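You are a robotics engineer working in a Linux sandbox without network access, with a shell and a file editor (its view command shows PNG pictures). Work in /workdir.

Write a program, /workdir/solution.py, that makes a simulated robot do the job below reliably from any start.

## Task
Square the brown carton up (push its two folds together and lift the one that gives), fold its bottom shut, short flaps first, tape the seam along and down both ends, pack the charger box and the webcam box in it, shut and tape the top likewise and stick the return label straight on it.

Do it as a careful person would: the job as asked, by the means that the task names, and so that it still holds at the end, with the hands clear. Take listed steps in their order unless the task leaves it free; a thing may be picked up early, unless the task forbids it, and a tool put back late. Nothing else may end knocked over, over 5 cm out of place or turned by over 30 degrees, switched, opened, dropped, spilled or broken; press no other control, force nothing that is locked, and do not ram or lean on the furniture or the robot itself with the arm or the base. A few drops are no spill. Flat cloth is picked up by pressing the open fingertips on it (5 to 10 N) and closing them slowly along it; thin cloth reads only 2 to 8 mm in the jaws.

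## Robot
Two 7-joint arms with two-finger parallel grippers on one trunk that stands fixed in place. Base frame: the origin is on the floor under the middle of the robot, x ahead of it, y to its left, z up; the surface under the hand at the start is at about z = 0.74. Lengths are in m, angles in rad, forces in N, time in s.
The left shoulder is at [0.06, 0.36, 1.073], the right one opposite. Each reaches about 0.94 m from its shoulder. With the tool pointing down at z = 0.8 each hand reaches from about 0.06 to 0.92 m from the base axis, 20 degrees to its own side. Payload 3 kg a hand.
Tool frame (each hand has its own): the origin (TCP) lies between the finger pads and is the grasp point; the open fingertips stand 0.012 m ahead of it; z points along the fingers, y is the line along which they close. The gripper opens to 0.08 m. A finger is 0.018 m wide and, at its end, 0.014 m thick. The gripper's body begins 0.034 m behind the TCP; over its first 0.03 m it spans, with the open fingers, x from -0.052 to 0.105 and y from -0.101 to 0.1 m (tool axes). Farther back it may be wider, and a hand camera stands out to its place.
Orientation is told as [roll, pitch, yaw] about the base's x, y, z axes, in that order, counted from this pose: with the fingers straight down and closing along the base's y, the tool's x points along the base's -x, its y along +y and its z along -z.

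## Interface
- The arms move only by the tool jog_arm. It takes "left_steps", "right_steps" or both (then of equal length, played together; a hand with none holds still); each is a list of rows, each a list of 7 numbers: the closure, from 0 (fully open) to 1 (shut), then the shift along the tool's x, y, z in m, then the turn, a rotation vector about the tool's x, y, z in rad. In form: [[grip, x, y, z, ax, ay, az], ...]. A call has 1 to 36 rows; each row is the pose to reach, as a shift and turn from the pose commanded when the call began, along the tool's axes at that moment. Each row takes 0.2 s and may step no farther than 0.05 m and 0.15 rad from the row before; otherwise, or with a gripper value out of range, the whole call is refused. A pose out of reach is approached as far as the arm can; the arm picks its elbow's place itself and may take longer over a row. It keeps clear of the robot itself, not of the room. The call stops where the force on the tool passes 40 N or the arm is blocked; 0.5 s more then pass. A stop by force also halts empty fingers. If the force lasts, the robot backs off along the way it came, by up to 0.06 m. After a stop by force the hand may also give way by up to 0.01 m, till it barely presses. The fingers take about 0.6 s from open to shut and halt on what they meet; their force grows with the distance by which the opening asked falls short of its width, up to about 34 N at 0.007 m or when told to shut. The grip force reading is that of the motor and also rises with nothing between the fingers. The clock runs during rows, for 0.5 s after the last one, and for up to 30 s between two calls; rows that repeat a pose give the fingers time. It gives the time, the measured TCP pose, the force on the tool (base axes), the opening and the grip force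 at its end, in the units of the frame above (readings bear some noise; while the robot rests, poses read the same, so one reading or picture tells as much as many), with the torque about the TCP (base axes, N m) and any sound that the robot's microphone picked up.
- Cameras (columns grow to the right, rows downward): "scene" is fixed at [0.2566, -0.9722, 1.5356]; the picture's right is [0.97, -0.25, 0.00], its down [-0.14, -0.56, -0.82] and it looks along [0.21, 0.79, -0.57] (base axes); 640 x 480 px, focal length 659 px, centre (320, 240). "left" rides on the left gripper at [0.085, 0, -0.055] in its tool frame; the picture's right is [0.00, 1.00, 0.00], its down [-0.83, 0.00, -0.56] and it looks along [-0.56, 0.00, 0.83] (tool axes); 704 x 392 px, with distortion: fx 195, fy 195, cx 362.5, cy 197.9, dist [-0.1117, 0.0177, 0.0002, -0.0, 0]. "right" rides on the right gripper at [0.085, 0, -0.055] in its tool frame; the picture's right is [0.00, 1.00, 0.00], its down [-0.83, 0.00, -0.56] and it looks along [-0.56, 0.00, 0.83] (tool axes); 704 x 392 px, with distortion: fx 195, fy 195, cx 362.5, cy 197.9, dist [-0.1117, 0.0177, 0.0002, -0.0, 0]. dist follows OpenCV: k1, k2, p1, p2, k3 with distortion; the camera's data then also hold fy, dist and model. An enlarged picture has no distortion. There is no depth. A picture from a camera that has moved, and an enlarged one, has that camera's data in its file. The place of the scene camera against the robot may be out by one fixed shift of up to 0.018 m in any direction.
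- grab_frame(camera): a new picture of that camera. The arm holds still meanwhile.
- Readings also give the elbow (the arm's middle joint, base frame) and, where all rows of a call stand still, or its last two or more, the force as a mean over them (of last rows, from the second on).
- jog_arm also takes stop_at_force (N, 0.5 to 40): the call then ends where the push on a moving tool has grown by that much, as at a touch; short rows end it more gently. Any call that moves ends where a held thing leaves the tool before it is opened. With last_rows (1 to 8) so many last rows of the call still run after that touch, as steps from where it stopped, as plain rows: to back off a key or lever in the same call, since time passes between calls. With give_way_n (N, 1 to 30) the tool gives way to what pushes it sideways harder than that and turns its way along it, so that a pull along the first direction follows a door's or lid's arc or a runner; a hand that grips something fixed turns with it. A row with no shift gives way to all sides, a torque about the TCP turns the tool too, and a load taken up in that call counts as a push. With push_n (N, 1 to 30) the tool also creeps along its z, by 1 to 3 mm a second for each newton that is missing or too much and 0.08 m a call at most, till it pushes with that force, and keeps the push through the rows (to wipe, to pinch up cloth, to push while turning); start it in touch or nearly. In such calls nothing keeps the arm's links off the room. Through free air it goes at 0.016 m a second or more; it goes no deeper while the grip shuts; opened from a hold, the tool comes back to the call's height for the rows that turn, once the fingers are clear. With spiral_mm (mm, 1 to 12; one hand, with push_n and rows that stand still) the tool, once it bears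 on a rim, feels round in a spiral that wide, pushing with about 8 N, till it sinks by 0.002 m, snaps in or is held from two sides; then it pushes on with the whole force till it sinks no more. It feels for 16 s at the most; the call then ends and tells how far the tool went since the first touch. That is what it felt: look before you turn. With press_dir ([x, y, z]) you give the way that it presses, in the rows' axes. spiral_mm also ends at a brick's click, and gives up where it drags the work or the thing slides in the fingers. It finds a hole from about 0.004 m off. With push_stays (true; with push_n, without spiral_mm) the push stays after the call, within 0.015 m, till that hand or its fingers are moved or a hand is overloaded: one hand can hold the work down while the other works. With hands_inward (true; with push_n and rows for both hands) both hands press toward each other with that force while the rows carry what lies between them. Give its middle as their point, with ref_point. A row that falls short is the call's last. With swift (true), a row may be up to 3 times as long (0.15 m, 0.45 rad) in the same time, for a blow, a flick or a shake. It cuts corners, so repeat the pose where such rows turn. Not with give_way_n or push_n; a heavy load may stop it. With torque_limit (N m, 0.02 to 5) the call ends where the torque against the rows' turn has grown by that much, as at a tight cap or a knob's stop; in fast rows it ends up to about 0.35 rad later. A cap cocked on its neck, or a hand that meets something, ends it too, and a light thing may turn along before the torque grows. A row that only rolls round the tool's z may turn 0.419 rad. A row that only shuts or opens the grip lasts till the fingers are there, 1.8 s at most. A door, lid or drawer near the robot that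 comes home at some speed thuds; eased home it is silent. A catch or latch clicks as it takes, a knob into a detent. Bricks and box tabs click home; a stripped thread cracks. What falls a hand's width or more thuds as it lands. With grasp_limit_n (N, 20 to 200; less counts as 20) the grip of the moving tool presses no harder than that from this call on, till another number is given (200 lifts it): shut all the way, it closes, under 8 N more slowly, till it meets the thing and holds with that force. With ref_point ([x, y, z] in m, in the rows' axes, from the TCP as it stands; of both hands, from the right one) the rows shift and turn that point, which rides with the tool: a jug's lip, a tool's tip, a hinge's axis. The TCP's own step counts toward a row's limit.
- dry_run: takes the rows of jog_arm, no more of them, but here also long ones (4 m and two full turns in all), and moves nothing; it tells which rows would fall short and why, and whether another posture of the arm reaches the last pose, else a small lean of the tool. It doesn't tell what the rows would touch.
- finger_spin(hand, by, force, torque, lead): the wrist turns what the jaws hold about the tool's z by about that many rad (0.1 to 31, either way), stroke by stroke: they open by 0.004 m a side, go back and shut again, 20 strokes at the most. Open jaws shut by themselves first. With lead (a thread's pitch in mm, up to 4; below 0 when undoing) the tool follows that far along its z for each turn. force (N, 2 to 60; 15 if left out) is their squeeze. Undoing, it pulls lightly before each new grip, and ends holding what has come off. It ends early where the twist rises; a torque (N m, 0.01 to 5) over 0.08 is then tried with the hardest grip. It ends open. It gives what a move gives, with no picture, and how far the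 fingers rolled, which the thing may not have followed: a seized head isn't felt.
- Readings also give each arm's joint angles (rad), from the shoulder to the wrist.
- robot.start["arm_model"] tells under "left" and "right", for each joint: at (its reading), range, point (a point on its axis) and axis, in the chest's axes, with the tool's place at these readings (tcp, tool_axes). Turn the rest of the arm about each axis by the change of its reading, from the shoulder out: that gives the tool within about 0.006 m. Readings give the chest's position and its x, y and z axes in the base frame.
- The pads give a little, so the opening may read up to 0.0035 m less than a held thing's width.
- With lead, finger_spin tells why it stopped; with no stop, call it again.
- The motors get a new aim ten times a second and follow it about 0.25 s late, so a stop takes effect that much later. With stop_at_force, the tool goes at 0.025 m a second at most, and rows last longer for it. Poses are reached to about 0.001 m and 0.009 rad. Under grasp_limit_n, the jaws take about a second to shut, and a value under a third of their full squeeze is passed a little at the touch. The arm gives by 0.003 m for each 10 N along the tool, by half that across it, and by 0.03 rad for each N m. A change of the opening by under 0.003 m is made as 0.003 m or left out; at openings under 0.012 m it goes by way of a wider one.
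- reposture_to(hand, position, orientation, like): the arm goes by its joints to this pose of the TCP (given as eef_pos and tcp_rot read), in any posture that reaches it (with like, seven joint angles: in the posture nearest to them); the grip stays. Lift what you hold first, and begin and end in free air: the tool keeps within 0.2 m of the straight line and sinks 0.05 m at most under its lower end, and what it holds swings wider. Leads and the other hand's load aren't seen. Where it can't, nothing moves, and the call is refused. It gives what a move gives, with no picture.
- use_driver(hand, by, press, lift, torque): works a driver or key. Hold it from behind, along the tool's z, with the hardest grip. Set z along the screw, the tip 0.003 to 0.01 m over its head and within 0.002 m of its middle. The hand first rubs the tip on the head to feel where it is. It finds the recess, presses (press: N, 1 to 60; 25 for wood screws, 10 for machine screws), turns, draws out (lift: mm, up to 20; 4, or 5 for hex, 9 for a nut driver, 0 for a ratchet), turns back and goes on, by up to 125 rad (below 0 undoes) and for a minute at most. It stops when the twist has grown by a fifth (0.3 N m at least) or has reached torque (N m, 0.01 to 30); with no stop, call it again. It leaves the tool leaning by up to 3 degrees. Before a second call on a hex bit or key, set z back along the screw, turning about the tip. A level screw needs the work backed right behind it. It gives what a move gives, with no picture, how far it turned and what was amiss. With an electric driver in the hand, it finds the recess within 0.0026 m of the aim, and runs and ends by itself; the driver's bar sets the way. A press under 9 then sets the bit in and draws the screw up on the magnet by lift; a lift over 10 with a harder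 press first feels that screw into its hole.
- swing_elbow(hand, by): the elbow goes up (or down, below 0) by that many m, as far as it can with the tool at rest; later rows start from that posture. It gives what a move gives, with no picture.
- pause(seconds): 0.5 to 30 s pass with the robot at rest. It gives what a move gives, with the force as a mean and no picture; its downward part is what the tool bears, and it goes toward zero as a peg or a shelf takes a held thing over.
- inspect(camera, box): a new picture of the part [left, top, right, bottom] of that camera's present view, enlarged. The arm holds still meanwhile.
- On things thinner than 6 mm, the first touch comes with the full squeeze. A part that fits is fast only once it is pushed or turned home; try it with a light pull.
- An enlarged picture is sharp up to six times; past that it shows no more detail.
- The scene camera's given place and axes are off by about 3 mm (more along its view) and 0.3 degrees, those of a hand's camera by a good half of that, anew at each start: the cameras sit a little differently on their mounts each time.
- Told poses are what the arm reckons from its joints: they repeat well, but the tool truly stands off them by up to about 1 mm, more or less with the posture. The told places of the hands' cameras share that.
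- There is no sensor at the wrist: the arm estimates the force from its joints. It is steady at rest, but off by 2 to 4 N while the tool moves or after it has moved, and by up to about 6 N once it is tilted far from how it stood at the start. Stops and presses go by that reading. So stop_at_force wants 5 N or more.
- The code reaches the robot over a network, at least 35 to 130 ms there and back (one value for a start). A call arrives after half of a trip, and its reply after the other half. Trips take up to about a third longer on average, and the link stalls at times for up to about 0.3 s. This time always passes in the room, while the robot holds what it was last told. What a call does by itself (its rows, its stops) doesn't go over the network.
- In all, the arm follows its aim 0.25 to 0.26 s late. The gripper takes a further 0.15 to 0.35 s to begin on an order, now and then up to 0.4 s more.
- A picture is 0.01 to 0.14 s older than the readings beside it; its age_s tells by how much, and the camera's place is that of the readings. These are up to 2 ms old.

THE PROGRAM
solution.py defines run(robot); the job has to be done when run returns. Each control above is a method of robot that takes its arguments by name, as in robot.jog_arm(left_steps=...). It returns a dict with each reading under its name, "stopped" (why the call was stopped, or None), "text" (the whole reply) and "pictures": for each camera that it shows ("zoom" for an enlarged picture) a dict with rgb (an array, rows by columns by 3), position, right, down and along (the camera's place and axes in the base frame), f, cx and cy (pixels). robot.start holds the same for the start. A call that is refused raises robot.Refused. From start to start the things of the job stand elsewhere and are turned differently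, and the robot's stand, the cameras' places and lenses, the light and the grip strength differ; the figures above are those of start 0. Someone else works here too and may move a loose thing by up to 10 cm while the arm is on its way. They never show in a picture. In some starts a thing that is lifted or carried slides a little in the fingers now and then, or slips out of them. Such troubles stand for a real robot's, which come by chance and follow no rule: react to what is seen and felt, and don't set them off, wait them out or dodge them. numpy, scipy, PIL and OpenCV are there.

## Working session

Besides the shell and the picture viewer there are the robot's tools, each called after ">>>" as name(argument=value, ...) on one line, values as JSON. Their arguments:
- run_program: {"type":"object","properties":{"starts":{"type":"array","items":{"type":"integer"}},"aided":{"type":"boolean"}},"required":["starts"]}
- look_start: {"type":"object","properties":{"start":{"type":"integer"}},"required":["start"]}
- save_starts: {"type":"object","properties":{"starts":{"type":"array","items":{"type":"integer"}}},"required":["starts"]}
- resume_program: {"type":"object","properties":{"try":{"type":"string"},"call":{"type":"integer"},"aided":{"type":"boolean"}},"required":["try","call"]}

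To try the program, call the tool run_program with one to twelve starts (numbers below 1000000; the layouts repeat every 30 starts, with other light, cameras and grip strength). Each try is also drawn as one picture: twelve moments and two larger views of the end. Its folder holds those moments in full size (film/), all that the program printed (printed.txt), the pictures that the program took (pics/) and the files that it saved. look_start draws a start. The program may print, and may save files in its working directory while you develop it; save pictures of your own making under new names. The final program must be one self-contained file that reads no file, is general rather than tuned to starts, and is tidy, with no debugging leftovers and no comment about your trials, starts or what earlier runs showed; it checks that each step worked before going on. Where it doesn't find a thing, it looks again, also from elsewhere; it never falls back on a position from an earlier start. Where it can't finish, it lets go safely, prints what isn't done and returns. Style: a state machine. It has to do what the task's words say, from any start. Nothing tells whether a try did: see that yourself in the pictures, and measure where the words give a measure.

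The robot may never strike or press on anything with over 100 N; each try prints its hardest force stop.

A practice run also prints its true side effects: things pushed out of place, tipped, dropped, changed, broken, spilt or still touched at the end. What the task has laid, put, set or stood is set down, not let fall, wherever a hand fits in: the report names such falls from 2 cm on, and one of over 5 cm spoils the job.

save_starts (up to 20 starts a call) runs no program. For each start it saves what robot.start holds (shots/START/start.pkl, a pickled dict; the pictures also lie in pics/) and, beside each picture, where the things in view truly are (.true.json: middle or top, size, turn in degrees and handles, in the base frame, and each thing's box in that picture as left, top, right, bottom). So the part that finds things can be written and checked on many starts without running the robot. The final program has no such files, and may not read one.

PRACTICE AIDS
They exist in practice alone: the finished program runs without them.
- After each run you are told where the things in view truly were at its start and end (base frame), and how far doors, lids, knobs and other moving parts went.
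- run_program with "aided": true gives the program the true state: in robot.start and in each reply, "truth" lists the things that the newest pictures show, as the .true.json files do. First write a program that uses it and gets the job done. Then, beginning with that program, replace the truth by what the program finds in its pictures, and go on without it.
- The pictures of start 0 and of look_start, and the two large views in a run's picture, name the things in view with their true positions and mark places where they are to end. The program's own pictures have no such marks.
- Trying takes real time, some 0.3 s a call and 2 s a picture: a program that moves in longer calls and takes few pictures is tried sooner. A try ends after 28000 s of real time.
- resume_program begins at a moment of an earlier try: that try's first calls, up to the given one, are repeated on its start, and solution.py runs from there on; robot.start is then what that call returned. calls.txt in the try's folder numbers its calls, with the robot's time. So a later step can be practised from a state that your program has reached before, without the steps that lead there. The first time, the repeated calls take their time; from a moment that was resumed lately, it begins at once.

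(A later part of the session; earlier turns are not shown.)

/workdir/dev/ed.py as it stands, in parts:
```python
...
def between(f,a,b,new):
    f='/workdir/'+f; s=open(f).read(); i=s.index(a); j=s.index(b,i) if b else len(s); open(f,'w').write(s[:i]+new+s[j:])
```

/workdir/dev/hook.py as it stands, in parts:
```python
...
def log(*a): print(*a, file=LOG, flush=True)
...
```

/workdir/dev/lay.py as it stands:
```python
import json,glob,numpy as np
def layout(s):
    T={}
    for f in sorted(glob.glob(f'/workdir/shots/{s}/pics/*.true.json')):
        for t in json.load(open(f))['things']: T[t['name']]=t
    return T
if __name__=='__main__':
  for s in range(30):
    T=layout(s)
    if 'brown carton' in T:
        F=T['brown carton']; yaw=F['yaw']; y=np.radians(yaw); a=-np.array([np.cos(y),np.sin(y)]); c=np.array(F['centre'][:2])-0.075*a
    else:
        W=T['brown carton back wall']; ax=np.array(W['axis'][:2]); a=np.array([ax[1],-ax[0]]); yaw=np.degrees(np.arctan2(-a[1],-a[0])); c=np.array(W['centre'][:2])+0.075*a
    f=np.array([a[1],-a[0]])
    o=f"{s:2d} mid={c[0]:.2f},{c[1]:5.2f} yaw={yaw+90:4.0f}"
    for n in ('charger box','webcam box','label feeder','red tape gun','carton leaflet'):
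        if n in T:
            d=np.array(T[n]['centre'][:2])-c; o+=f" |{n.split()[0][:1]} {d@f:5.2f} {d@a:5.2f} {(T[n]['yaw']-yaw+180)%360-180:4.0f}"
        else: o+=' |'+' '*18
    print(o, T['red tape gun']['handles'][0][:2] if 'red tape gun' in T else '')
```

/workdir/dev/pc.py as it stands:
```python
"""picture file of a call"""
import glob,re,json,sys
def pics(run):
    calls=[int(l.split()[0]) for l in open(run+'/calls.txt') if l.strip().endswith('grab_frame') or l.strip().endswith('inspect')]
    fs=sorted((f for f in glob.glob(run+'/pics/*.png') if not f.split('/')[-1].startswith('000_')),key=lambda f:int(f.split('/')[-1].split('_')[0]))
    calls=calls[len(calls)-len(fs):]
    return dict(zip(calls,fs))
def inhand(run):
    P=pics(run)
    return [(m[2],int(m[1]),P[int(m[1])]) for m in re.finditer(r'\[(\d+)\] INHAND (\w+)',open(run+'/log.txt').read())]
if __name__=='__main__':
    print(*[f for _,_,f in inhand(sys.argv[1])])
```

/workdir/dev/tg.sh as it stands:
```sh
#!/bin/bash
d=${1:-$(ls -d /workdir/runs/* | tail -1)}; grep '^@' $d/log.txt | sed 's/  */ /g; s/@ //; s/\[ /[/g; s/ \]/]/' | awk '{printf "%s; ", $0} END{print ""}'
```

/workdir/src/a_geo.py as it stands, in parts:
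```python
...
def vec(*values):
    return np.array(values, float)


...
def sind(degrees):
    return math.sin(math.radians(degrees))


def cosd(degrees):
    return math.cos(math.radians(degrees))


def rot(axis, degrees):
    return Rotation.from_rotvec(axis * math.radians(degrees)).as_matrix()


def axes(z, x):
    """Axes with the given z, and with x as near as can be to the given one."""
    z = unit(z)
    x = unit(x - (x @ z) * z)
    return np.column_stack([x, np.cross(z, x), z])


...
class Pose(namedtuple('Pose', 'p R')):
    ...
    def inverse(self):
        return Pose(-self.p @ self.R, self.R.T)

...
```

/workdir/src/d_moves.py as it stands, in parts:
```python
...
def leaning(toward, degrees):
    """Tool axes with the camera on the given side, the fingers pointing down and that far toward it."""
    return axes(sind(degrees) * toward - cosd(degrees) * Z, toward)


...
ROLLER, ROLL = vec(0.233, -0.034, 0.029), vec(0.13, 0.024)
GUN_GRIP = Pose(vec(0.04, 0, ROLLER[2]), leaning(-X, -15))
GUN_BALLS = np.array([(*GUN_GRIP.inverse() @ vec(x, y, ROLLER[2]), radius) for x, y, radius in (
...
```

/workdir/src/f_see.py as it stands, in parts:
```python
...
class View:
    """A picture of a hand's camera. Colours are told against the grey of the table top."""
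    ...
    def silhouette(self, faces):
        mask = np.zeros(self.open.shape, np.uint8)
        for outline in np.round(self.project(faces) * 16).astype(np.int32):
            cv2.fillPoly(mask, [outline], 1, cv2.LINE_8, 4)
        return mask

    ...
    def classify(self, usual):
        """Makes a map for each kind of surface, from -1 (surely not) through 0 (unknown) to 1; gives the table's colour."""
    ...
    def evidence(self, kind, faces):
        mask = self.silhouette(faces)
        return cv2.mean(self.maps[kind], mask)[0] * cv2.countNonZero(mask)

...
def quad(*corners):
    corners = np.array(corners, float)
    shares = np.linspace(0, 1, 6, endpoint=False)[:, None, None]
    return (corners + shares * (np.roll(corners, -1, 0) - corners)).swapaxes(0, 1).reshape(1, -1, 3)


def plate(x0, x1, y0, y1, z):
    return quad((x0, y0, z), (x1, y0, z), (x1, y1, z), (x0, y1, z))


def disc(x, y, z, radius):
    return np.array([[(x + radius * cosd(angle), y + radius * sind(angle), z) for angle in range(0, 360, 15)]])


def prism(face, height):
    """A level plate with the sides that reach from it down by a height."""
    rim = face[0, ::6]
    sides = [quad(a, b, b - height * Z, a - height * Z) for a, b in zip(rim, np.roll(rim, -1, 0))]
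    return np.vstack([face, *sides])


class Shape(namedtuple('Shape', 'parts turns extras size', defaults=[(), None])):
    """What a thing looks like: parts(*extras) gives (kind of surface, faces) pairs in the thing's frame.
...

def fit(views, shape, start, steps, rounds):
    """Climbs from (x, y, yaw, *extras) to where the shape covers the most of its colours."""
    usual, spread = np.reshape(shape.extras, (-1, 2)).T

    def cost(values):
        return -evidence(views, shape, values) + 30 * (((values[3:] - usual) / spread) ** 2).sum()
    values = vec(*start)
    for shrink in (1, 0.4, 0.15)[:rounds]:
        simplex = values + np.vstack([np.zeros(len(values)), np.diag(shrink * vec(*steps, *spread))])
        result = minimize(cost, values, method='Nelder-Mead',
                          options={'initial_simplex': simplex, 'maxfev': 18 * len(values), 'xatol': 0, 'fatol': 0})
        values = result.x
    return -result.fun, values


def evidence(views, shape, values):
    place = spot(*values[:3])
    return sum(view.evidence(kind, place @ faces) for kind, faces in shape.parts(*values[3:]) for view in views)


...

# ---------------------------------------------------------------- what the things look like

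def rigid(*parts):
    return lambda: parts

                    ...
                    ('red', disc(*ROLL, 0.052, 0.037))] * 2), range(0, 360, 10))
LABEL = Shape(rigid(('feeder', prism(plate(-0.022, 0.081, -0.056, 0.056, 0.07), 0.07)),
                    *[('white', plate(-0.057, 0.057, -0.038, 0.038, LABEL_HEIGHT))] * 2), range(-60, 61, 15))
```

View /tmp/m.png

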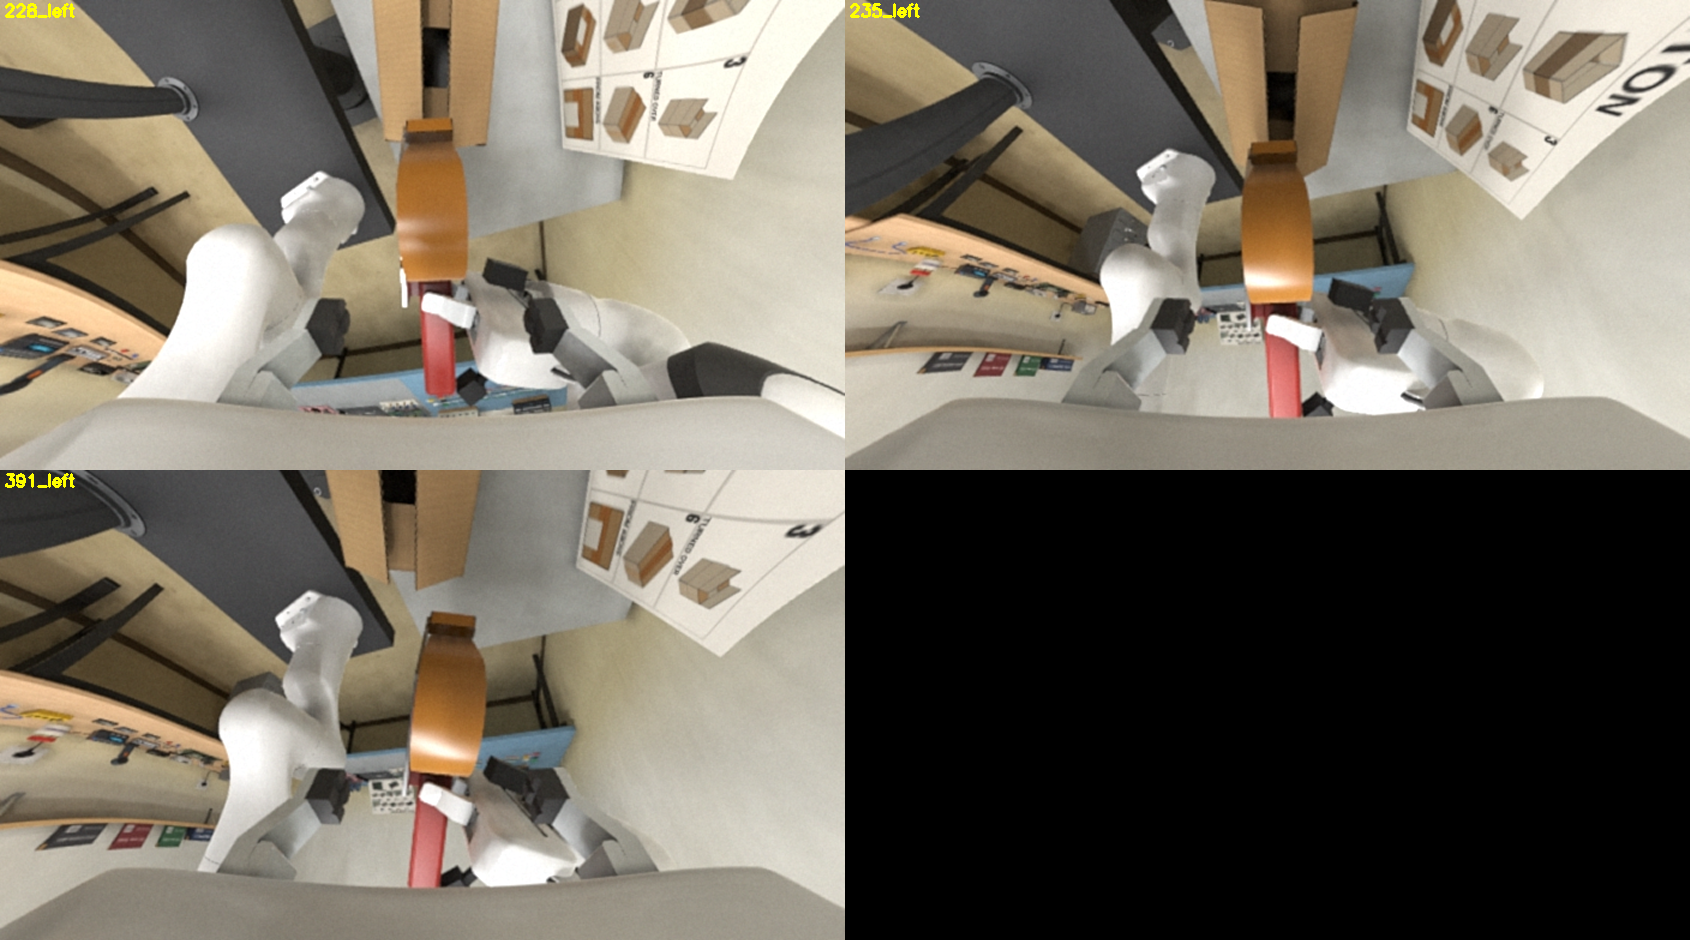

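```bash
cd /workdir; dev/tg.sh runs/051_start35 | cut -c1-3800; echo; dev/tg.sh runs/051_start32 | cut -c1-1500; sed -n 95,128p runs/063_start34/log.txt | cut -c1-200
```

```text
138.0 -42.0 3 [-1.5 0.1]; 129.0 -42.0 3 [1.5 -1.6]; 127.5 -42.0 3 [2.2 -1.6]; 126.0 -42.0 3 [3. -1.4]; 124.5 -42.0 3 [4.4 -1.5]; 123.0 -42.0 3 [4.6 -1.7]; 121.5 -42.0 3 [5.3 -1.4]; 120.0 -42.0 3 [6.7 -1.6] rip; 118.0 21.0 3 [1.6 -1.6] rip; 100.0 21.0 -10 [0.1 -0.3]; 100.0 18.0 -10 [0.7 -0.2]; 100.0 17.0 -10 [0.8 -0.4]; 100.0 16.0 -10 [0.7 -0.5]; 100.0 15.0 -10 [0.3 0.1]; 100.0 14.0 -10 [0.3 1.1]; 100.0 13.0 -10 [0.6 2.4]; 100.0 12.0 -10 [0.7 2.4]; 100.0 11.0 -10 [0.7 0.4]; 100.0 10.0 -10 [0.9 2.5]; 100.0 9.0 -10 [1.4 5.5]; 100.0 8.0 -10 [1.7 7.1]; 82.0 8.0 -10 [1.5 6.5]; 63.5 7.0 -10 [3.1 9.]; 45.0 7.1 -4 [2.9 10.1]; 26.5 8.2 2 [2. 6.7]; 8.0 7.4 8 [3.1 9.5] snap; -10.5 7.2 14 [2.5 10.9]; -29.0 7.9 20 [0.5 7.4]; -47.5 7.5 26 [3.2 6.6]; -66.0 5.9 32 [2.2 7.]; -84.5 5.3 38 [2.3 7.4]; -108.0 4.2 48 [1.2 6.7]; -134.0 -17.5 50 [1.2 -0.8]; -129.5 -17.5 50 [-0.4 -0.3]; -128.0 -17.5 50 [-0.2 -0.6]; -126.5 -17.5 50 [-0.4 -0.5]; -125.0 -17.5 50 [-0.6 0.1]; -123.5 -17.5 50 [-2.1 -0.2]; -122.0 -17.5 50 [-3.5 0.3]; -120.5 -17.5 50 [-4.7 0.9]; -118.5 -46.5 50 [-6.5 0.7]; -118.5 -47.5 46 [-7. -0.4]; -118.5 -47.5 44 [-7.2 0.6]; -118.5 -47.5 42 [-9.1 -0.2]; -118.5 -47.5 40 [-8.3 1.5]; -118.5 -47.5 38 [-8.7 1.]; -118.5 -47.5 36 [-9.2 2.3]; -118.5 -47.5 34 [-8.8 -0.1]; 138.0 -42.0 3 [-1.2 0.]; 129.0 -42.0 3 [2.3 -1.6]; 127.5 -42.0 3 [2.8 -1.4]; 126.0 -42.0 3 [3.7 -1.6]; 124.5 -42.0 3 [4.8 -2.1] rip; 122.5 21.0 3 [0. -1.2] rip rip; 100.0 21.0 -10 [1.1 -2.4]; 100.0 18.0 -10 [0.7 -0.8]; 100.0 17.0 -10 [0. -0.9]; 100.0 16.0 -10 [-0.4 -1.5]; 100.0 15.0 -10 [-0.5 -1.]; 100.0 14.0 -10 [0.2 1.1]; 100.0 13.0 -10 [0.5 1.1];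 100.0 12.0 -10 [0.3 1.8]; 100.0 11.0 -10 [0.2 1.8]; 100.0 10.0 -10 [0.3 2.9] rip; 82.0 10.0 -10 [1.8 1.6] rip; 63.5 10.0 -10 [2.7 7.4] rip; 45.0 10.1 -4 [2.7 4.] rip; 26.5 10.2 2 [1.3 5.5] rip; 8.0 10.4 8 [1.5 3.3] rip; -10.5 10.2 14 [1.6 2.] rip; -29.0 9.9 20 [1.6 4.3] rip; -47.5 9.5 26 [2. 4.8] rip; -66.0 8.9 32 [2.5 6.8] rip; -84.5 8.3 38 [3.2 6.3]; -108.0 6.2 48 [1.6 7.]; -134.0 -15.5 50 [1.4 -0.9]; -129.5 -15.5 50 [-0.6 -1.3]; -128.0 -15.5 50 [-0.2 -1.2]; -126.5 -15.5 50 [0.6 -1.]; -125.0 -15.5 50 [0.2 -0.9]; -123.5 -15.5 50 [-2.3 0.8]; -122.0 -15.5 50 [-3.5 1.6]; -120.5 -15.5 50 [-4.9 1.5]; -118.5 -44.5 50 [-6.4 0.6]; -118.5 -45.5 46 [-6.9 0.]; -118.5 -45.5 44 [-7.7 1.4] snap; -160.0 -42.0 42 [-0. -0.5]; -200.0 100.0 30 [-1. -0.5]; 138.0 -42.0 3 [-1.9 -1.4]; 129.0 -42.0 3 [1.7 -0.6]; 127.5 -42.0 3 [2.2 -1.2]; 126.0 -42.0 3 [2.8 -0.7]; 124.5 -42.0 3 [3.6 -0.6]; 123.0 -42.0 3 [3.9 -0.8]; 121.5 -42.0 3 [4.9 -0.3]; 120.0 -42.0 3 [6.2 0.] rip; 118.0 21.0 3 [2.5 -0.6] rip rip rip; 100.0 21.0 -10 [1.3 0.2]; 100.0 18.0 -10 [0.2 0.4]; 100.0 17.0 -10 [-0.3 0.4]; 100.0 16.0 -10 [0.4 0.5]; 100.0 15.0 -10 [0. 0.2]; 100.0 14.0 -10 [0.6 2.9]; 100.0 13.0 -10 [1.3 5.3]; 100.0 12.0 -10 [1.2 5.8]; 82.0 12.0 -10 [2.2 2.8] rip; 63.5 12.0 -10 [2.9 3.4] rip; 45.0 12.1 -4 [2.3 4.9] rip; 26.5 12.2 2 [2.2 6.] rip; 8.0 12.4 8 [0.9 3.] rip; -10.5 12.2 14 [2.2 3.3] rip; -29.0 11.9 20 [1.3 4.1] rip; -47.5 11.5 26 [1.8 6.3] rip; -66.0 10.9 32 [1.9 7.5] rip; -84.5 10.3 38 [2.1 8.4] rip; -108.0 9.2 48 [0.3 7.6] rip; -134.0 -12.5 50 [2.1 0.8]; -129.5 -12.5 50 [-1.3 -0.7]; -128.0 -12.5 50 [-1.6 -0.9]; -126.5 -12.5 50 [-1.8 -1.]; -125.0 -12.5 50 [-1.9 -1.6]; -123.5 -12.5 50 [-4.1 -1.5]; -122.0 -12.5 50 [-4.1 -1.6]; -120.5 -12.5 50 [-6. -0.2] rip; -118.5 -41.5 50 [-6.8 0.6] rip rip; -118.5 -42.5 46 [-7.1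 0.8]; -118.5 -42.5 44 [-7.1 0.3] snap; -160.0 -42.0 42 [-0.2 -0.9]; -200.0 100.0 30 [0.3 -1.9]; 

138.0 -42.0 3 [2.2 -6.5]; 129.0 -42.0 3 [0.3 0.6]; 127.5 -42.0 3 [-0.9 0.7]; 126.0 -42.0 3 [-1.3 0.8]; 124.5 -42.0 3 [-0.4 1.2]; 123.0 -42.0 3 [1.4 2.2]; 121.5 -42.0 3 [2.1 1.6]; 120.0 -42.0 3 [2.3 1.7] rip; 118.0 21.0 3 [-2. 2.6] rip rip; 100.0 21.0 -10 [-1.6 2.2]; 100.0 18.0 -10 [-1.9 2.8]; 100.0 17.0 -10 [-1.6 2.6]; 100.0 16.0 -10 [-1.2 2.8]; 100.0 15.0 -10 [-1. 2.8]; 100.0 14.0 -10 [-0.8 3.4]; 100.0 13.0 -10 [-1.2 5.3]; 100.0 12.0 -10 [-1.9 4.8]; 100.0 11.0 -10 [-1.6 5.4]; 100.0 10.0 -10 [-1.9 5.9]; 82.0 10.0 -10 [-3. 6.] rip; 63.5 10.0 -10 [-0.3 4.7] rip; 45.0 10.1 -4 [-1.6 4.8] rip; 26.5 10.2 2 [1.6 3.] rip; 8.0 10.4 8 [-2.4 5.2] rip; -10.5 10.2 14 [0.3 5.5] rip; -29.0 9.9 20 [-0.8 2.9] rip; -47.5 9.5 26 [-2.5 6.9] rip; -66.0 8.9 32 [-1.1 8.6] rip; -84.5 8.3 38 [-0.2 9.7] rip; -108.0 7.2 48 [-0. 6.] rip; -134.0 -14.5 50 [-1. 0.3]; -129.5 -14.5 50 [0.2 -0.3]; -128.0 -14.5 50 [-0.7 -0.3]; -126.5 -14.5 50 [-0.5 -0.2]; -125.0 -14.5 50 [-0.9 -0.1]; -123.5 -14.5 50 [-3.6 0.4]; -122.0 -14.5 50 [-3.9 0.6] rip; -120.0 -43.5 50 [-3.8 3.3] rip rip; -120.0 -44.5 46 [-5.7 1.8]; -120.0 -44.5 44 [-5.3 1.9]; -120.0 -44.5 42 [-6.6 1.5] snap; -160.0 -42.0 42 [-1. -0.5]; -200.0 100.0 30 [0.8 1.2]; 138.0 -42.0 3 [1.7 -5.4]; 129.0 -42.0 3 [-0.5 -0.5]; 127.5 -42.0 3 [-1. -0.9]; 126.0 -42.0 3 [-0.7 -1.]; 124.5 -42.0 3 [0.7 -1.1]; 123.0 -42.0 3 [1.4 -0.9]; 121.5 -42.0 3 [2.4 0.2]; 120.0 -42.0 3 [2.6 0.] rip; 118.0 21.0 3 [1.6 1.4] rip; 100.0 21.0 -10 [0.6 1.5]; 100.0 18.0 -10 [2. 1.6]; 100.0 1
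  route 1.00 ['left', 'right']
  [234] rep left FL[-2.3, 0.7, -1.1] FR[0.6, -1.5, -6.1] w 0.0517 0.0219  
  [235] rep left FL[-2.0, -0.3, -1.4] FR[0.7, -0.7, -6.0] w 0.0517 0.0219  
  [236] rep left FL[-0.1, 0.8, 0.3] FR[1.0, -1.0, -6.5] w 0.0517 0.0219  
  [237] rep left FL[0.9, 0.0, -0.5] FR[-1.5, -0.6, -6.5] w 0.0517 0.0219  
  [238] rep right FL[-0.5, 0.2, -0.4] FR[1.8, -1.2, -5.4] w 0.0517 0.0219  
  [239] rep right FL[-0.8, -0.8, -0.8] FR[0.8, -2.9, -3.4] w 0.0517 0.0219  
  [240] rep right FL[0.1, 0.9, 1.9] FR[0.6, -0.1, -3.6] w 0.0517 0.0219  
  [241] rep right FL[-1.1, 1.6, 0.3] FR[2.4, -2.5, -4.1] w 0.0517 0.0219  
  [242] jog R FL[-1.5, 1.4, -0.2] FR[0.4, -1.8, -3.0] w 0.0517 0.0219  
  [243] jog R FL[-0.9, 0.6, -0.6] FR[2.1, -0.3, -3.6] w 0.0517 0.0219  
  [244] jog R FL[-0.1, -0.7, 0.0] FR[1.5, -1.9, -0.3] w 0.0517 0.0219  
  [245] jog R FL[-0.7, -0.5, 0.4] FR[0.4, -1.5, 1.0] w 0.0517 0.0559  
  [246] jog R FL[-1.2, 1.2, 0.9] FR[-0.8, -1.4, 0.0] w 0.0517 0.0559  
  plan 0 0.82 right joint limit
  route 1.00 ['right']
  [247] rep right FL[-1.1, 1.2, 0.9] FR[-0.2, -1.2, 0.8] w 0.0517 0.0559  
  [248] rep right FL[-1.8, 1.3, 1.0] FR[1.3, -0.6, 0.6] w 0.0517 0.0559  
  [249] jog R FL[-1.4, 0.6, -0.6] FR[1.7, -1.7, -0.2] w 0.0517 0.0559  
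  [250] jog R FL[-1.4, 0.6, -0.5] FR[1.8, -1.8, -0.2] w 0.0517 0.0559  
  [252] truth mid [ 0.389 -0.14   0.866] front ([0.317, -0.111, 0.866], -109.0, 90) bbf=53 btf=0 bw=92 fbf=53 ftf=1 lbf=90 rbf=95 rtf=0 rw=88
  [252] spy tape gun m=0.92 [ 0.364 -0.504] 11.0 ex=[] moved [ 3. -1.] 2.0
  [253] jog R FL[-2.6, 0.6, -0.8] FR[0.9, -2.0, 0.0] w 0.0517 0.0559  
  [254] jog R FL[-0.8, 0.4, 1.4] FR[2.3, -2.5, 4.4] w 0.0517 0.0559  
  [255] jog R FL[-1.9, 1.9, 0.1] FR[1.4, -1.5, 5.2] w 0.0517 0.0224  
  grip force 22.9
  [256] INHAND grip
  [258] jog R FL[-2.8, 1.2, -0.2] FR[0.3, -2.2, -5.0] w 0.0517 0.0223  
  [259] jog R FL[-2.8, 1.6, 1.9] FR[1.8, -2.6, -0.5] w 0.0517 0.0162  
  plan 0 0.90 other arm
  route 1.00 ['left', 'right']
  [261] rep left FL[-2.0, -0.2, 1.6] FR[0.5, -2.0, -0.4] w 0.0517 0.0  stopped (right hand): the held thing left the tool; the commanded pose is now the measured one
  plan 0 0.54 other arm
  route 1.00 ['left', 'right']
```

```bash
cd /workdir; cat dev/ed.py; cat dev/p8.py; cat dev/off.py | head -70; cat dev/states.txt
```

```text
def sub(f,a,b,n=1):
    f='/workdir/'+f; s=open(f).read(); assert s.count(a)>=1,(f,a); assert n==0 or s.count(a)==n,(f,a,s.count(a)); open(f,'w').write(s.replace(a,b))
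def between(f,a,b,new):
    f='/workdir/'+f; s=open(f).read(); i=s.index(a); j=s.index(b,i) if b else len(s); open(f,'w').write(s[:i]+new+s[j:])
import sys; ARGS=sys.argv[1:]; sys.argv=sys.argv[:1]
exec(open('/workdir/dev/off.py').read().split("if __name__")[0])
def ab(why): return ''.join(w.strip("('")[0] for w in why.split()[:2])
def setgrip(g):
    global GUN_GRIP, GUN_BALLS
    GUN_GRIP=g
    GUN_BALLS = np.array([(*GUN_GRIP.inverse() @ vec(x, y, ROLLER[2]), radius) for x, y, radius in (
    (-0.05, 0, 0.018), (0.21, -0.025, 0.03), *((*ROLL + 0.028 * vec(cosd(t), sind(t)), 0.032) for t in range(0, 360, 60)))])
def taping2(top, far):
    first, aside, last = holding(top)
    way = ((0.15, 0.1, 0, aside), (0.15, 0.1, 0, first.shifted(0.07 * Z)), (0.14, -0.04, 3, first),
           (0.12, -0.04, 3, first), (0.12, 0.02, 3, first), (0.1, 0.02, -10, first), (0.063, 0.01, -10, first), (0.063, 0.01, -10, aside),
           (0, 0.01, 10, aside), (-0.09, 0.008, 40, aside), (-0.09, 0.008, 40, last), (-0.116, 0.006, 50, last), (-0.134,-0.012,far,last),
           (-0.116, -0.04, far, last), (-0.116, -0.04, 40, last), (-0.16, -0.04, 40, last), (-0.2, 0.1, 30, last))
    return [{'left': left, 'right': rolling(along, top + up, lean)} for along, up, lean, left in way]
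def one(a):
    n,up=a; job=Job(Fake(n)); w=job.world; w.places=world_of(n); job.upright=up; out=[]
    w.places['tape gun']=w.places['tape gun'].shifted(-0.02*w.places['table'].R[:,1])
    for name,g,far in (('old50',Pose(vec(0.04,0,0.029),leaning(-X,-15)),50),('old80',Pose(vec(0.05,0,0.029),leaning(-X,-15)),80),('flip80',Pose(vec(0.05,0,0.028),leaning(X,22)),80)):
        setgrip(g); s=f'{n} {int(up)} {name}'
        job.shape_hands(0.3); r=job.best({0:along(w.places['tape gun'],taking_gun())},job.scene('tape gun','table','carton'))[1]; s+=f' take {r.merit:.2f}{ab(r.why)} q7={r.postures and r.postures["right"][6]:.1f} |' if r.postures else ' take none |'
        for x,y,yaw in ((-0.173,-0.01,-24),(-0.173,-0.01,-8),(-0.173,0.06,-24),(-0.173,0.06,-8),(-0.173,-0.08,-16),(-0.173,0.025,10)):
            place=w.places['table']@straight(x,y,yaw); job.shape_hands(0.35,True)
            r=job.best({0:along(place,taping2(job.top,far))},job.scene('carton','tape gun',carton=(place,(SIDE,END,job.crease+0.055))))[1]
            s+=f' {r.merit:5.2f}{ab(r.why)}'+(f'({r.postures["right"][6]:.1f})' if r.postures else '')
        out.append(s)
    return '\n'.join(out)
from multiprocessing import Pool
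j=Job(Fake(16)); print(j.planner.arms['right'].low,j.planner.arms['right'].high)
with Pool(2) as p:
    for r in p.imap(one,[(int(n),u) for n in ARGS for u in (False,True)]): print(r,flush=True)
"""offline plan chain: off.py layouts..."""
import sys,glob,pickle,time,os
sys.path.insert(0,'/workdir/dev')
from lay import layout
exec(''.join(open(f).read() for f in sorted(glob.glob('/workdir/src/*.py'))))
np.set_printoptions(precision=2,suppress=True,linewidth=200)
def world_of(s):
    fs=[f for f in sorted(glob.glob('/workdir/runs/*/st_*_make_room.pkl')) if int(f.split('start')[1].split('/')[0])%30==s]
    if fs: return {k:Pose(v[1],v[2]) for k,v in pickle.load(open(fs[-1],'rb'))['world']['places'].items()}
    T=layout(s); P={}
    L=T['carton leaflet']; lf=spot(*L['centre'][:2],L['yaw']+90); P['leaflet']=lf@straight(-0.076,0); P['table']=lf@straight(-0.185,0)
    if 'brown carton' in T: F=T['brown carton']; P['carton']=spot(*F['centre'][:2],F['yaw']+90)@straight(0,-0.075)
    else:
        W=T['brown carton back wall']; ax=W['axis']; P['carton']=spot(*W['centre'][:2],math.degrees(math.atan2(ax[1],ax[0])))@straight(0,0.075)
        if abs(P['carton'].yaw)>90: P['carton']=spot(*W['centre'][:2],P['carton'].yaw+180)@straight(0,0.075)
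    for n in PARCELS: P[n]=spot(*T[n]['centre'][:2],T[n]['yaw'])
    G=T.get('red tape gun'); P['tape gun']=spot(*G['handles'][0][:2],G['yaw']) if G else P['table']@straight(-0.163,-0.316,2)
    G=T.get('return label'); P['label']=spot(*G['centre'][:2],G['yaw']+90) if G else P['table']@straight(0.076,0.315)
    return P
class Fake:
    class Refused(Exception): pass
    def __init__(s,n):
        s.start=pickle.load(open(f'/workdir/shots/{n}/start.pkl','rb')); s.arms={h:Arm(h,s.start) for h in HANDS}
        s.q={h:vec(*s.start[h+'_joint angles']) for h in HANDS}; s.aim={h:s.arms[h].pose(s.q[h]) for h in HANDS}; s.calls=0
    def rep(s):
        r={'stopped':None}; s.calls+=1
        for h in HANDS:
            p=s.arms[h].pose(s.q[h]); r.update({h+'_eef_pos':p.p,h+'_tcp_rot':Rotation.from_matrix(p.R@DOWN).as_euler('xyz'),h+'_joint angles':s.q[h],h+'_width':0.022})
        return r
    def jog_arm(s,**a):
        for h in HANDS:
            base=s.aim[h]
            for row in a.get(h+'_steps',[]):
                s.aim[h]=base@Pose(vec(*row[1:4]),Rotation.from_rotvec(row[4:]).as_matrix()); s.q[h]=s.arms[h].solve(s.q[h][None],s.aim[h],2)[0][0]
        return s.rep()
    def pause(s,seconds): return s.rep()
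    def reposture_to(s,hand,position,like,orientation):
        s.q[hand]=vec(*like); s.aim[hand]=s.arms[hand].pose(s.q[hand]); return s.rep()
OUT=[]
def spy(w,name,*forms):
    if name not in w.places: w.places[name]=TRUE[name]
    if forms: w.places[name],w.shapes[name]=forms[0]
    w.extras[name]=[u for u,_ in w.shapes[name].extras]
    return True
Job.holds=lambda j,n: j.load==n and n is not None
World.spy=spy; Job.look=lambda *a,**k:None
def squeeze(j,step,gap,*a): j.rig.go(step(-0.004)); return -0.004
Job.squeeze=squeeze
_roll=TapeStroke.roll
TapeStroke.roll=lambda t,*w,**k:(_roll(t,*w,**k)[0]*0,['rip','snap'])
TapeStroke.feel=lambda t,pts,*a:(pts[len(pts)//2],['rip'])
_ap=Job.approach
def ap(j,options,scene,*a):
    key,plan=j.best(options,scene,*a)
    if plan.merit<LIM: OUT.append(f'{CUR[0]}={plan.merit:.2f}({"".join(c for c in plan.why if c not in "(),\'0123456789")[:14].strip()})')
    return _ap(j,options,scene,*a)
Job.approach=ap
_route=Planner.route
def route(p,*a):
    r=_route(p,*a)
    if r[0]<0.5: OUT.append(f'route:{CUR[0]}={r[0]:.2f}')
    return r
Planner.route=route
CUR=[None]; LIM=float(os.environ.get('LIM',0.4))
def one(n):
    global TRUE
    TRUE=world_of(n); OUT.clear(); t=time.time(); job=Job(Fake(n)); state=job.survey; f=lambda p:f'{p.p[0]:.2f},{p.p[1]:.2f},{p.yaw:.0f}'
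    try:
        while state:
            CUR[0]=state.__name__; old=job.world.places.get('carton'); state=state(); new=job.world.places.get('carton')
survey make_room move_gun_aside square check_square stand_up check_standing carry fold_short fold_long take_gun tape put_gun_back check_tape turn_over check_upright spread take_box stow_box take_label stick_label check_label
```

```bash
cd /workdir; python - <<'E'
import sys; sys.path.insert(0,'dev'); from ed import *
sub('src/d_moves.py',"GUN_GRIP = Pose(vec(0.04, 0, ROLLER[2]), leaning(-X, -15))","GUN_GRIP = Pose(vec(0.049, 0, ROLLER[2]), leaning(-X, -15))")
sub('src/f_see.py','''def prism(face, height):
    """A level plate with the sides that reach from it down by a height."""
    rim = face[0, ::6]
''','''def prism(face, height, every=6):
    """A level plate or disc with the sides that reach from it down by a height."""
    rim = face[0, ::every]
''')
sub('src/f_see.py','''

# ---------------------------------------------------------------- what the things look like
''','''

def slid(along, across, droop):
    """Where the gun is against where it was gripped, once it has slid and pivoted between the fingers."""
    R = rot(Y, droop)
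    return Pose(GUN_GRIP.p - R @ GUN_GRIP.p + vec(along, 0, across), R)


def locate_held_gun(view, gripped):
    """How the gun has slid from the pose in which it was gripped, and the share of its shape that has its colours."""
    spread = vec(0.006, 0.003, 8)

    def cost(values):
        pose = gripped @ slid(*values)
        return 30 * ((values / spread) ** 2).sum() - sum(view.evidence(kind, pose @ faces) for kind, faces in HELD_GUN)
    values = min((vec(0, 0, droop) for droop in range(-6, 19, 2)), key=cost)
    for shrink in (0.5, 0.2, 0.1):
        values = climb(cost, values, shrink * spread)
    inside = np.concatenate([view.maps[kind][(view.silhouette(gripped @ slid(*values) @ faces) > 0) & view.open]
                             for kind, faces in HELD_GUN])
    return slid(*values), (inside > 0).sum() / max(len(inside), 500)


# ---------------------------------------------------------------- what the things look like
''')
between('src/f_see.py','def fit(views','def evidence(views','''def climb(cost, values, steps):
    """Values of lower cost, sought in steps of about that size."""
    simplex = values + np.vstack([np.zeros(len(values)), np.diag(steps)])
    return minimize(cost, values, method='Nelder-Mead',
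                    options={'initial_simplex': simplex, 'maxfev': 18 * len(values), 'xatol': 0, 'fatol': 0}).x


def fit(views, shape, start, steps, rounds):
    """Climbs from (x, y, yaw, *extras) to where the shape covers the most of its colours."""
    usual, spread = np.reshape(shape.extras, (-1, 2)).T

    def cost(values):
        return -evidence(views, shape, values) + 30 * (((values[3:] - usual) / spread) ** 2).sum()
    values = vec(*start)
    for shrink in (1, 0.4, 0.15)[:rounds]:
        values = climb(cost, values, shrink * vec(*steps, *spread))
    return -cost(values), values


''')
sub('src/f_see.py','''LABEL = Shape(''','''HELD_GUN = [('tape', prism(disc(*ROLL, 0.053, 0.056), 0.048, 2)), ('red', prism(plate(-0.06, 0.069, -0.008, 0.008, 0.045), 0.032))]
LABEL = Shape(''')
E
cat > dev/g1.py <<'E'
import sys,glob,json,pickle
sys.path.insert(0,'/workdir/dev')
exec(''.join(open(f).read() for f in sorted(glob.glob('/workdir/src/*.py'))))
from PIL import Image
from pc import pics
np.set_printoptions(precision=1,suppress=True,linewidth=200)
def load(f):
    d=json.load(open(f[:-4]+'.json')); d['rgb']=np.array(Image.open(f).convert('RGB')); return d
run='runs/063_start34'; P=pics(run); ims=[]
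for c,L in ((194,0),(201,25),(351,25)):
    d=load(P[c]); print(d.keys()) if c==194 else 0
    d.setdefault('fy',d['f'])
    v=View(d,(np.zeros((1,3)),np.ones(1)*0.01)); v.classify(np.log(vec(146,146,142)))
    beta={194:60,201:30,351:30}[c]
    cam=v.camera; toolR=cam.R@np.column_stack([[0,1,0],[-.83,0,-.56],[-.56,0,.83]]).T
    Rc=toolR@leaning(Y,-L).T; G=Rc@axes(X, sind(beta) * Y - cosd(beta) * Z)
    gripped=Pose(cam.p-G@vec(0.13,0.24,0.029),G)
    s,m=locate_held_gun(v,gripped)
    print(c,m,'c',s@vec(.092,.018,.029)*1e3,'h',s@vec(0,0,.029)*1e3,'roller',s@ROLLER*1e3)
    im=d['rgb'][:,:,::-1].copy()
    for k,f in HELD_GUN: cv2.drawContours(im,cv2.findContours(v.silhouette(gripped@s@f),cv2.RETR_LIST,cv2.CHAIN_APPROX_NONE)[0],-1,(0,255,0),1)
    mp=np.dstack([0*v.maps['tape'],np.clip(v.maps['tape'],0,1),np.clip(v.maps['red'],0,1)])*255
    ims+= [im[60:,280:450],mp.astype(np.uint8)[60:,280:450]]
cv2.imwrite('/tmp/m.png',cv2.resize(np.hstack(ims),None,fx=1.5,fy=1.5))
E
python dev/g1.py
```

```text
dict_keys(['position', 'right', 'down', 'along', 'f', 'cx', 'cy', 'fy', 'dist', 'model', 'age_s', 'rgb'])
194 0.7379839386311878 c [93.5 18.  28.1] h [ 1.6  0.  31.2] roller [234.4 -34.   23.2]
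201 0.7209683078002573 c [95.5 18.  27.7] h [ 3.6  0.  31.6] roller [236.4 -34.   21.7]
351 0.6854078264969354 c [92.5 18.  33.6] h [ 1.2  0.  22.4] roller [232.4 -34.   50.6]
```

View /tmp/m.png

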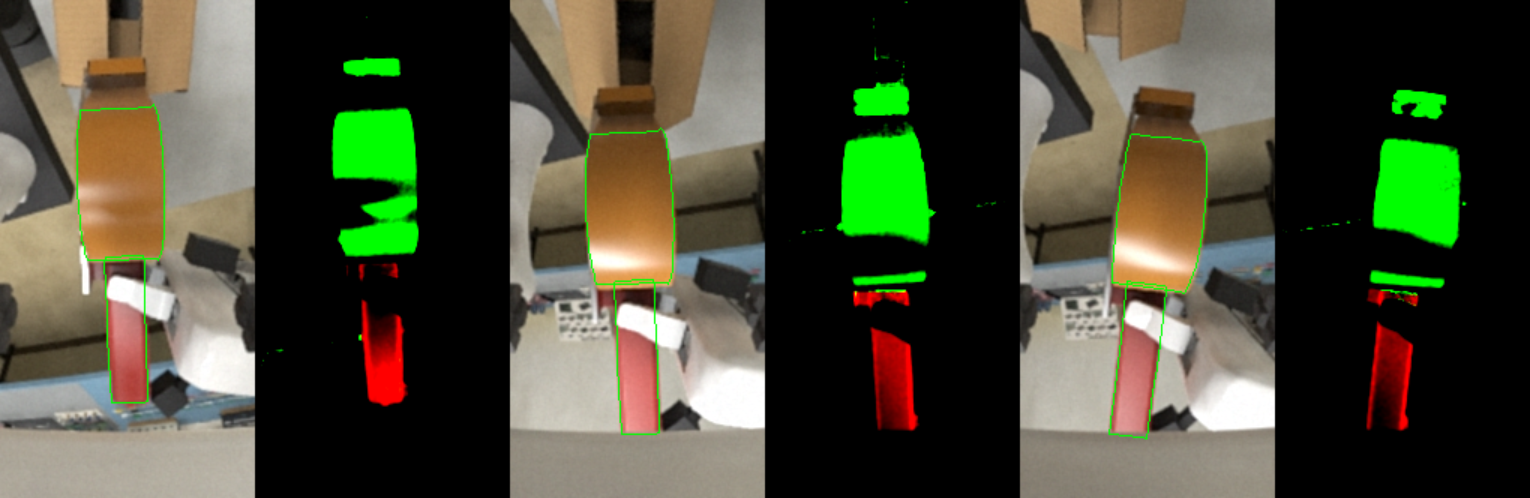

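```bash
cd /workdir; cat >> dev/g1.py <<'E'
    
E
python - <<'E'
s=open('/workdir/dev/g1.py').read()
s=s.replace("    im=d['rgb']","    KEEP.append((v,gripped@s))\n    im=d['rgb']").replace("ims=[]","ims=[]; KEEP=[]")
s+='''
def tab(a): return quad((a[0],a[1],.005),(a[2],a[3],.005),(a[2],a[3],.053),(a[0],a[1],.053))
cost=lambda a:-sum(v.evidence('tape',p@tab(a)) for v,p in KEEP)
best=min(([u,w,u+du,w+dw] for u in np.arange(.22,.26,.004) for w in np.arange(-.04,0.01,.004) for du,dw in ((-.01,.01),(-.012,0),(-.01,-.01))),key=cost)
for k in range(4): best=climb(cost,vec(*best),np.ones(4)*.002)
print(best*1e3,cost(best))
FULL=list(HELD_GUN)+[('tape',tab(best))]
for parts in ((0,),(0,2),(0,1,2)):
    HELD_GUN[:]=[FULL[i] for i in parts]
    for (v,p),d0 in zip(KEEP,(2,2,-7)):
        s,m=locate_held_gun(v,p@slid(0,0,d0).inverse()); print(parts,round(m,2),(slid(0,0,d0).inverse()@s)@ROLLER*1e3)
'''
open('/tmp/g2.py','w').write(s)
E
python /tmp/g2.py
```

```text
dict_keys(['position', 'right', 'down', 'along', 'f', 'cx', 'cy', 'fy', 'dist', 'model', 'age_s', 'rgb'])
194 0.7379839386311878 c [93.5 18.  28.1] h [ 1.6  0.  31.2] roller [234.4 -34.   23.2]
201 0.7209683078002573 c [95.5 18.  27.7] h [ 3.6  0.  31.6] roller [236.4 -34.   21.7]
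351 0.6854078264969354 c [92.5 18.  33.6] h [ 1.2  0.  22.4] roller [232.4 -34.   50.6]
[241.  -19.  228.4 -29.5] -1010.3592636495596
(0,) 0.77 [235.3 -34.   29. ]
(0,) 0.74 [232.8 -34.   28.1]
(0,) 0.7 [233.2 -34.   27.6]
(0, 2) 0.77 [235.  -34.   27.9]
(0, 2) 0.76 [232.3 -34.   28.8]
(0, 2) 0.71 [231.1 -34.   27.4]
(0, 1, 2) 0.74 [234.4 -34.   27.5]
(0, 1, 2) 0.73 [233. -34.  29.]
(0, 1, 2) 0.69 [231.4 -34.   28.2]
```

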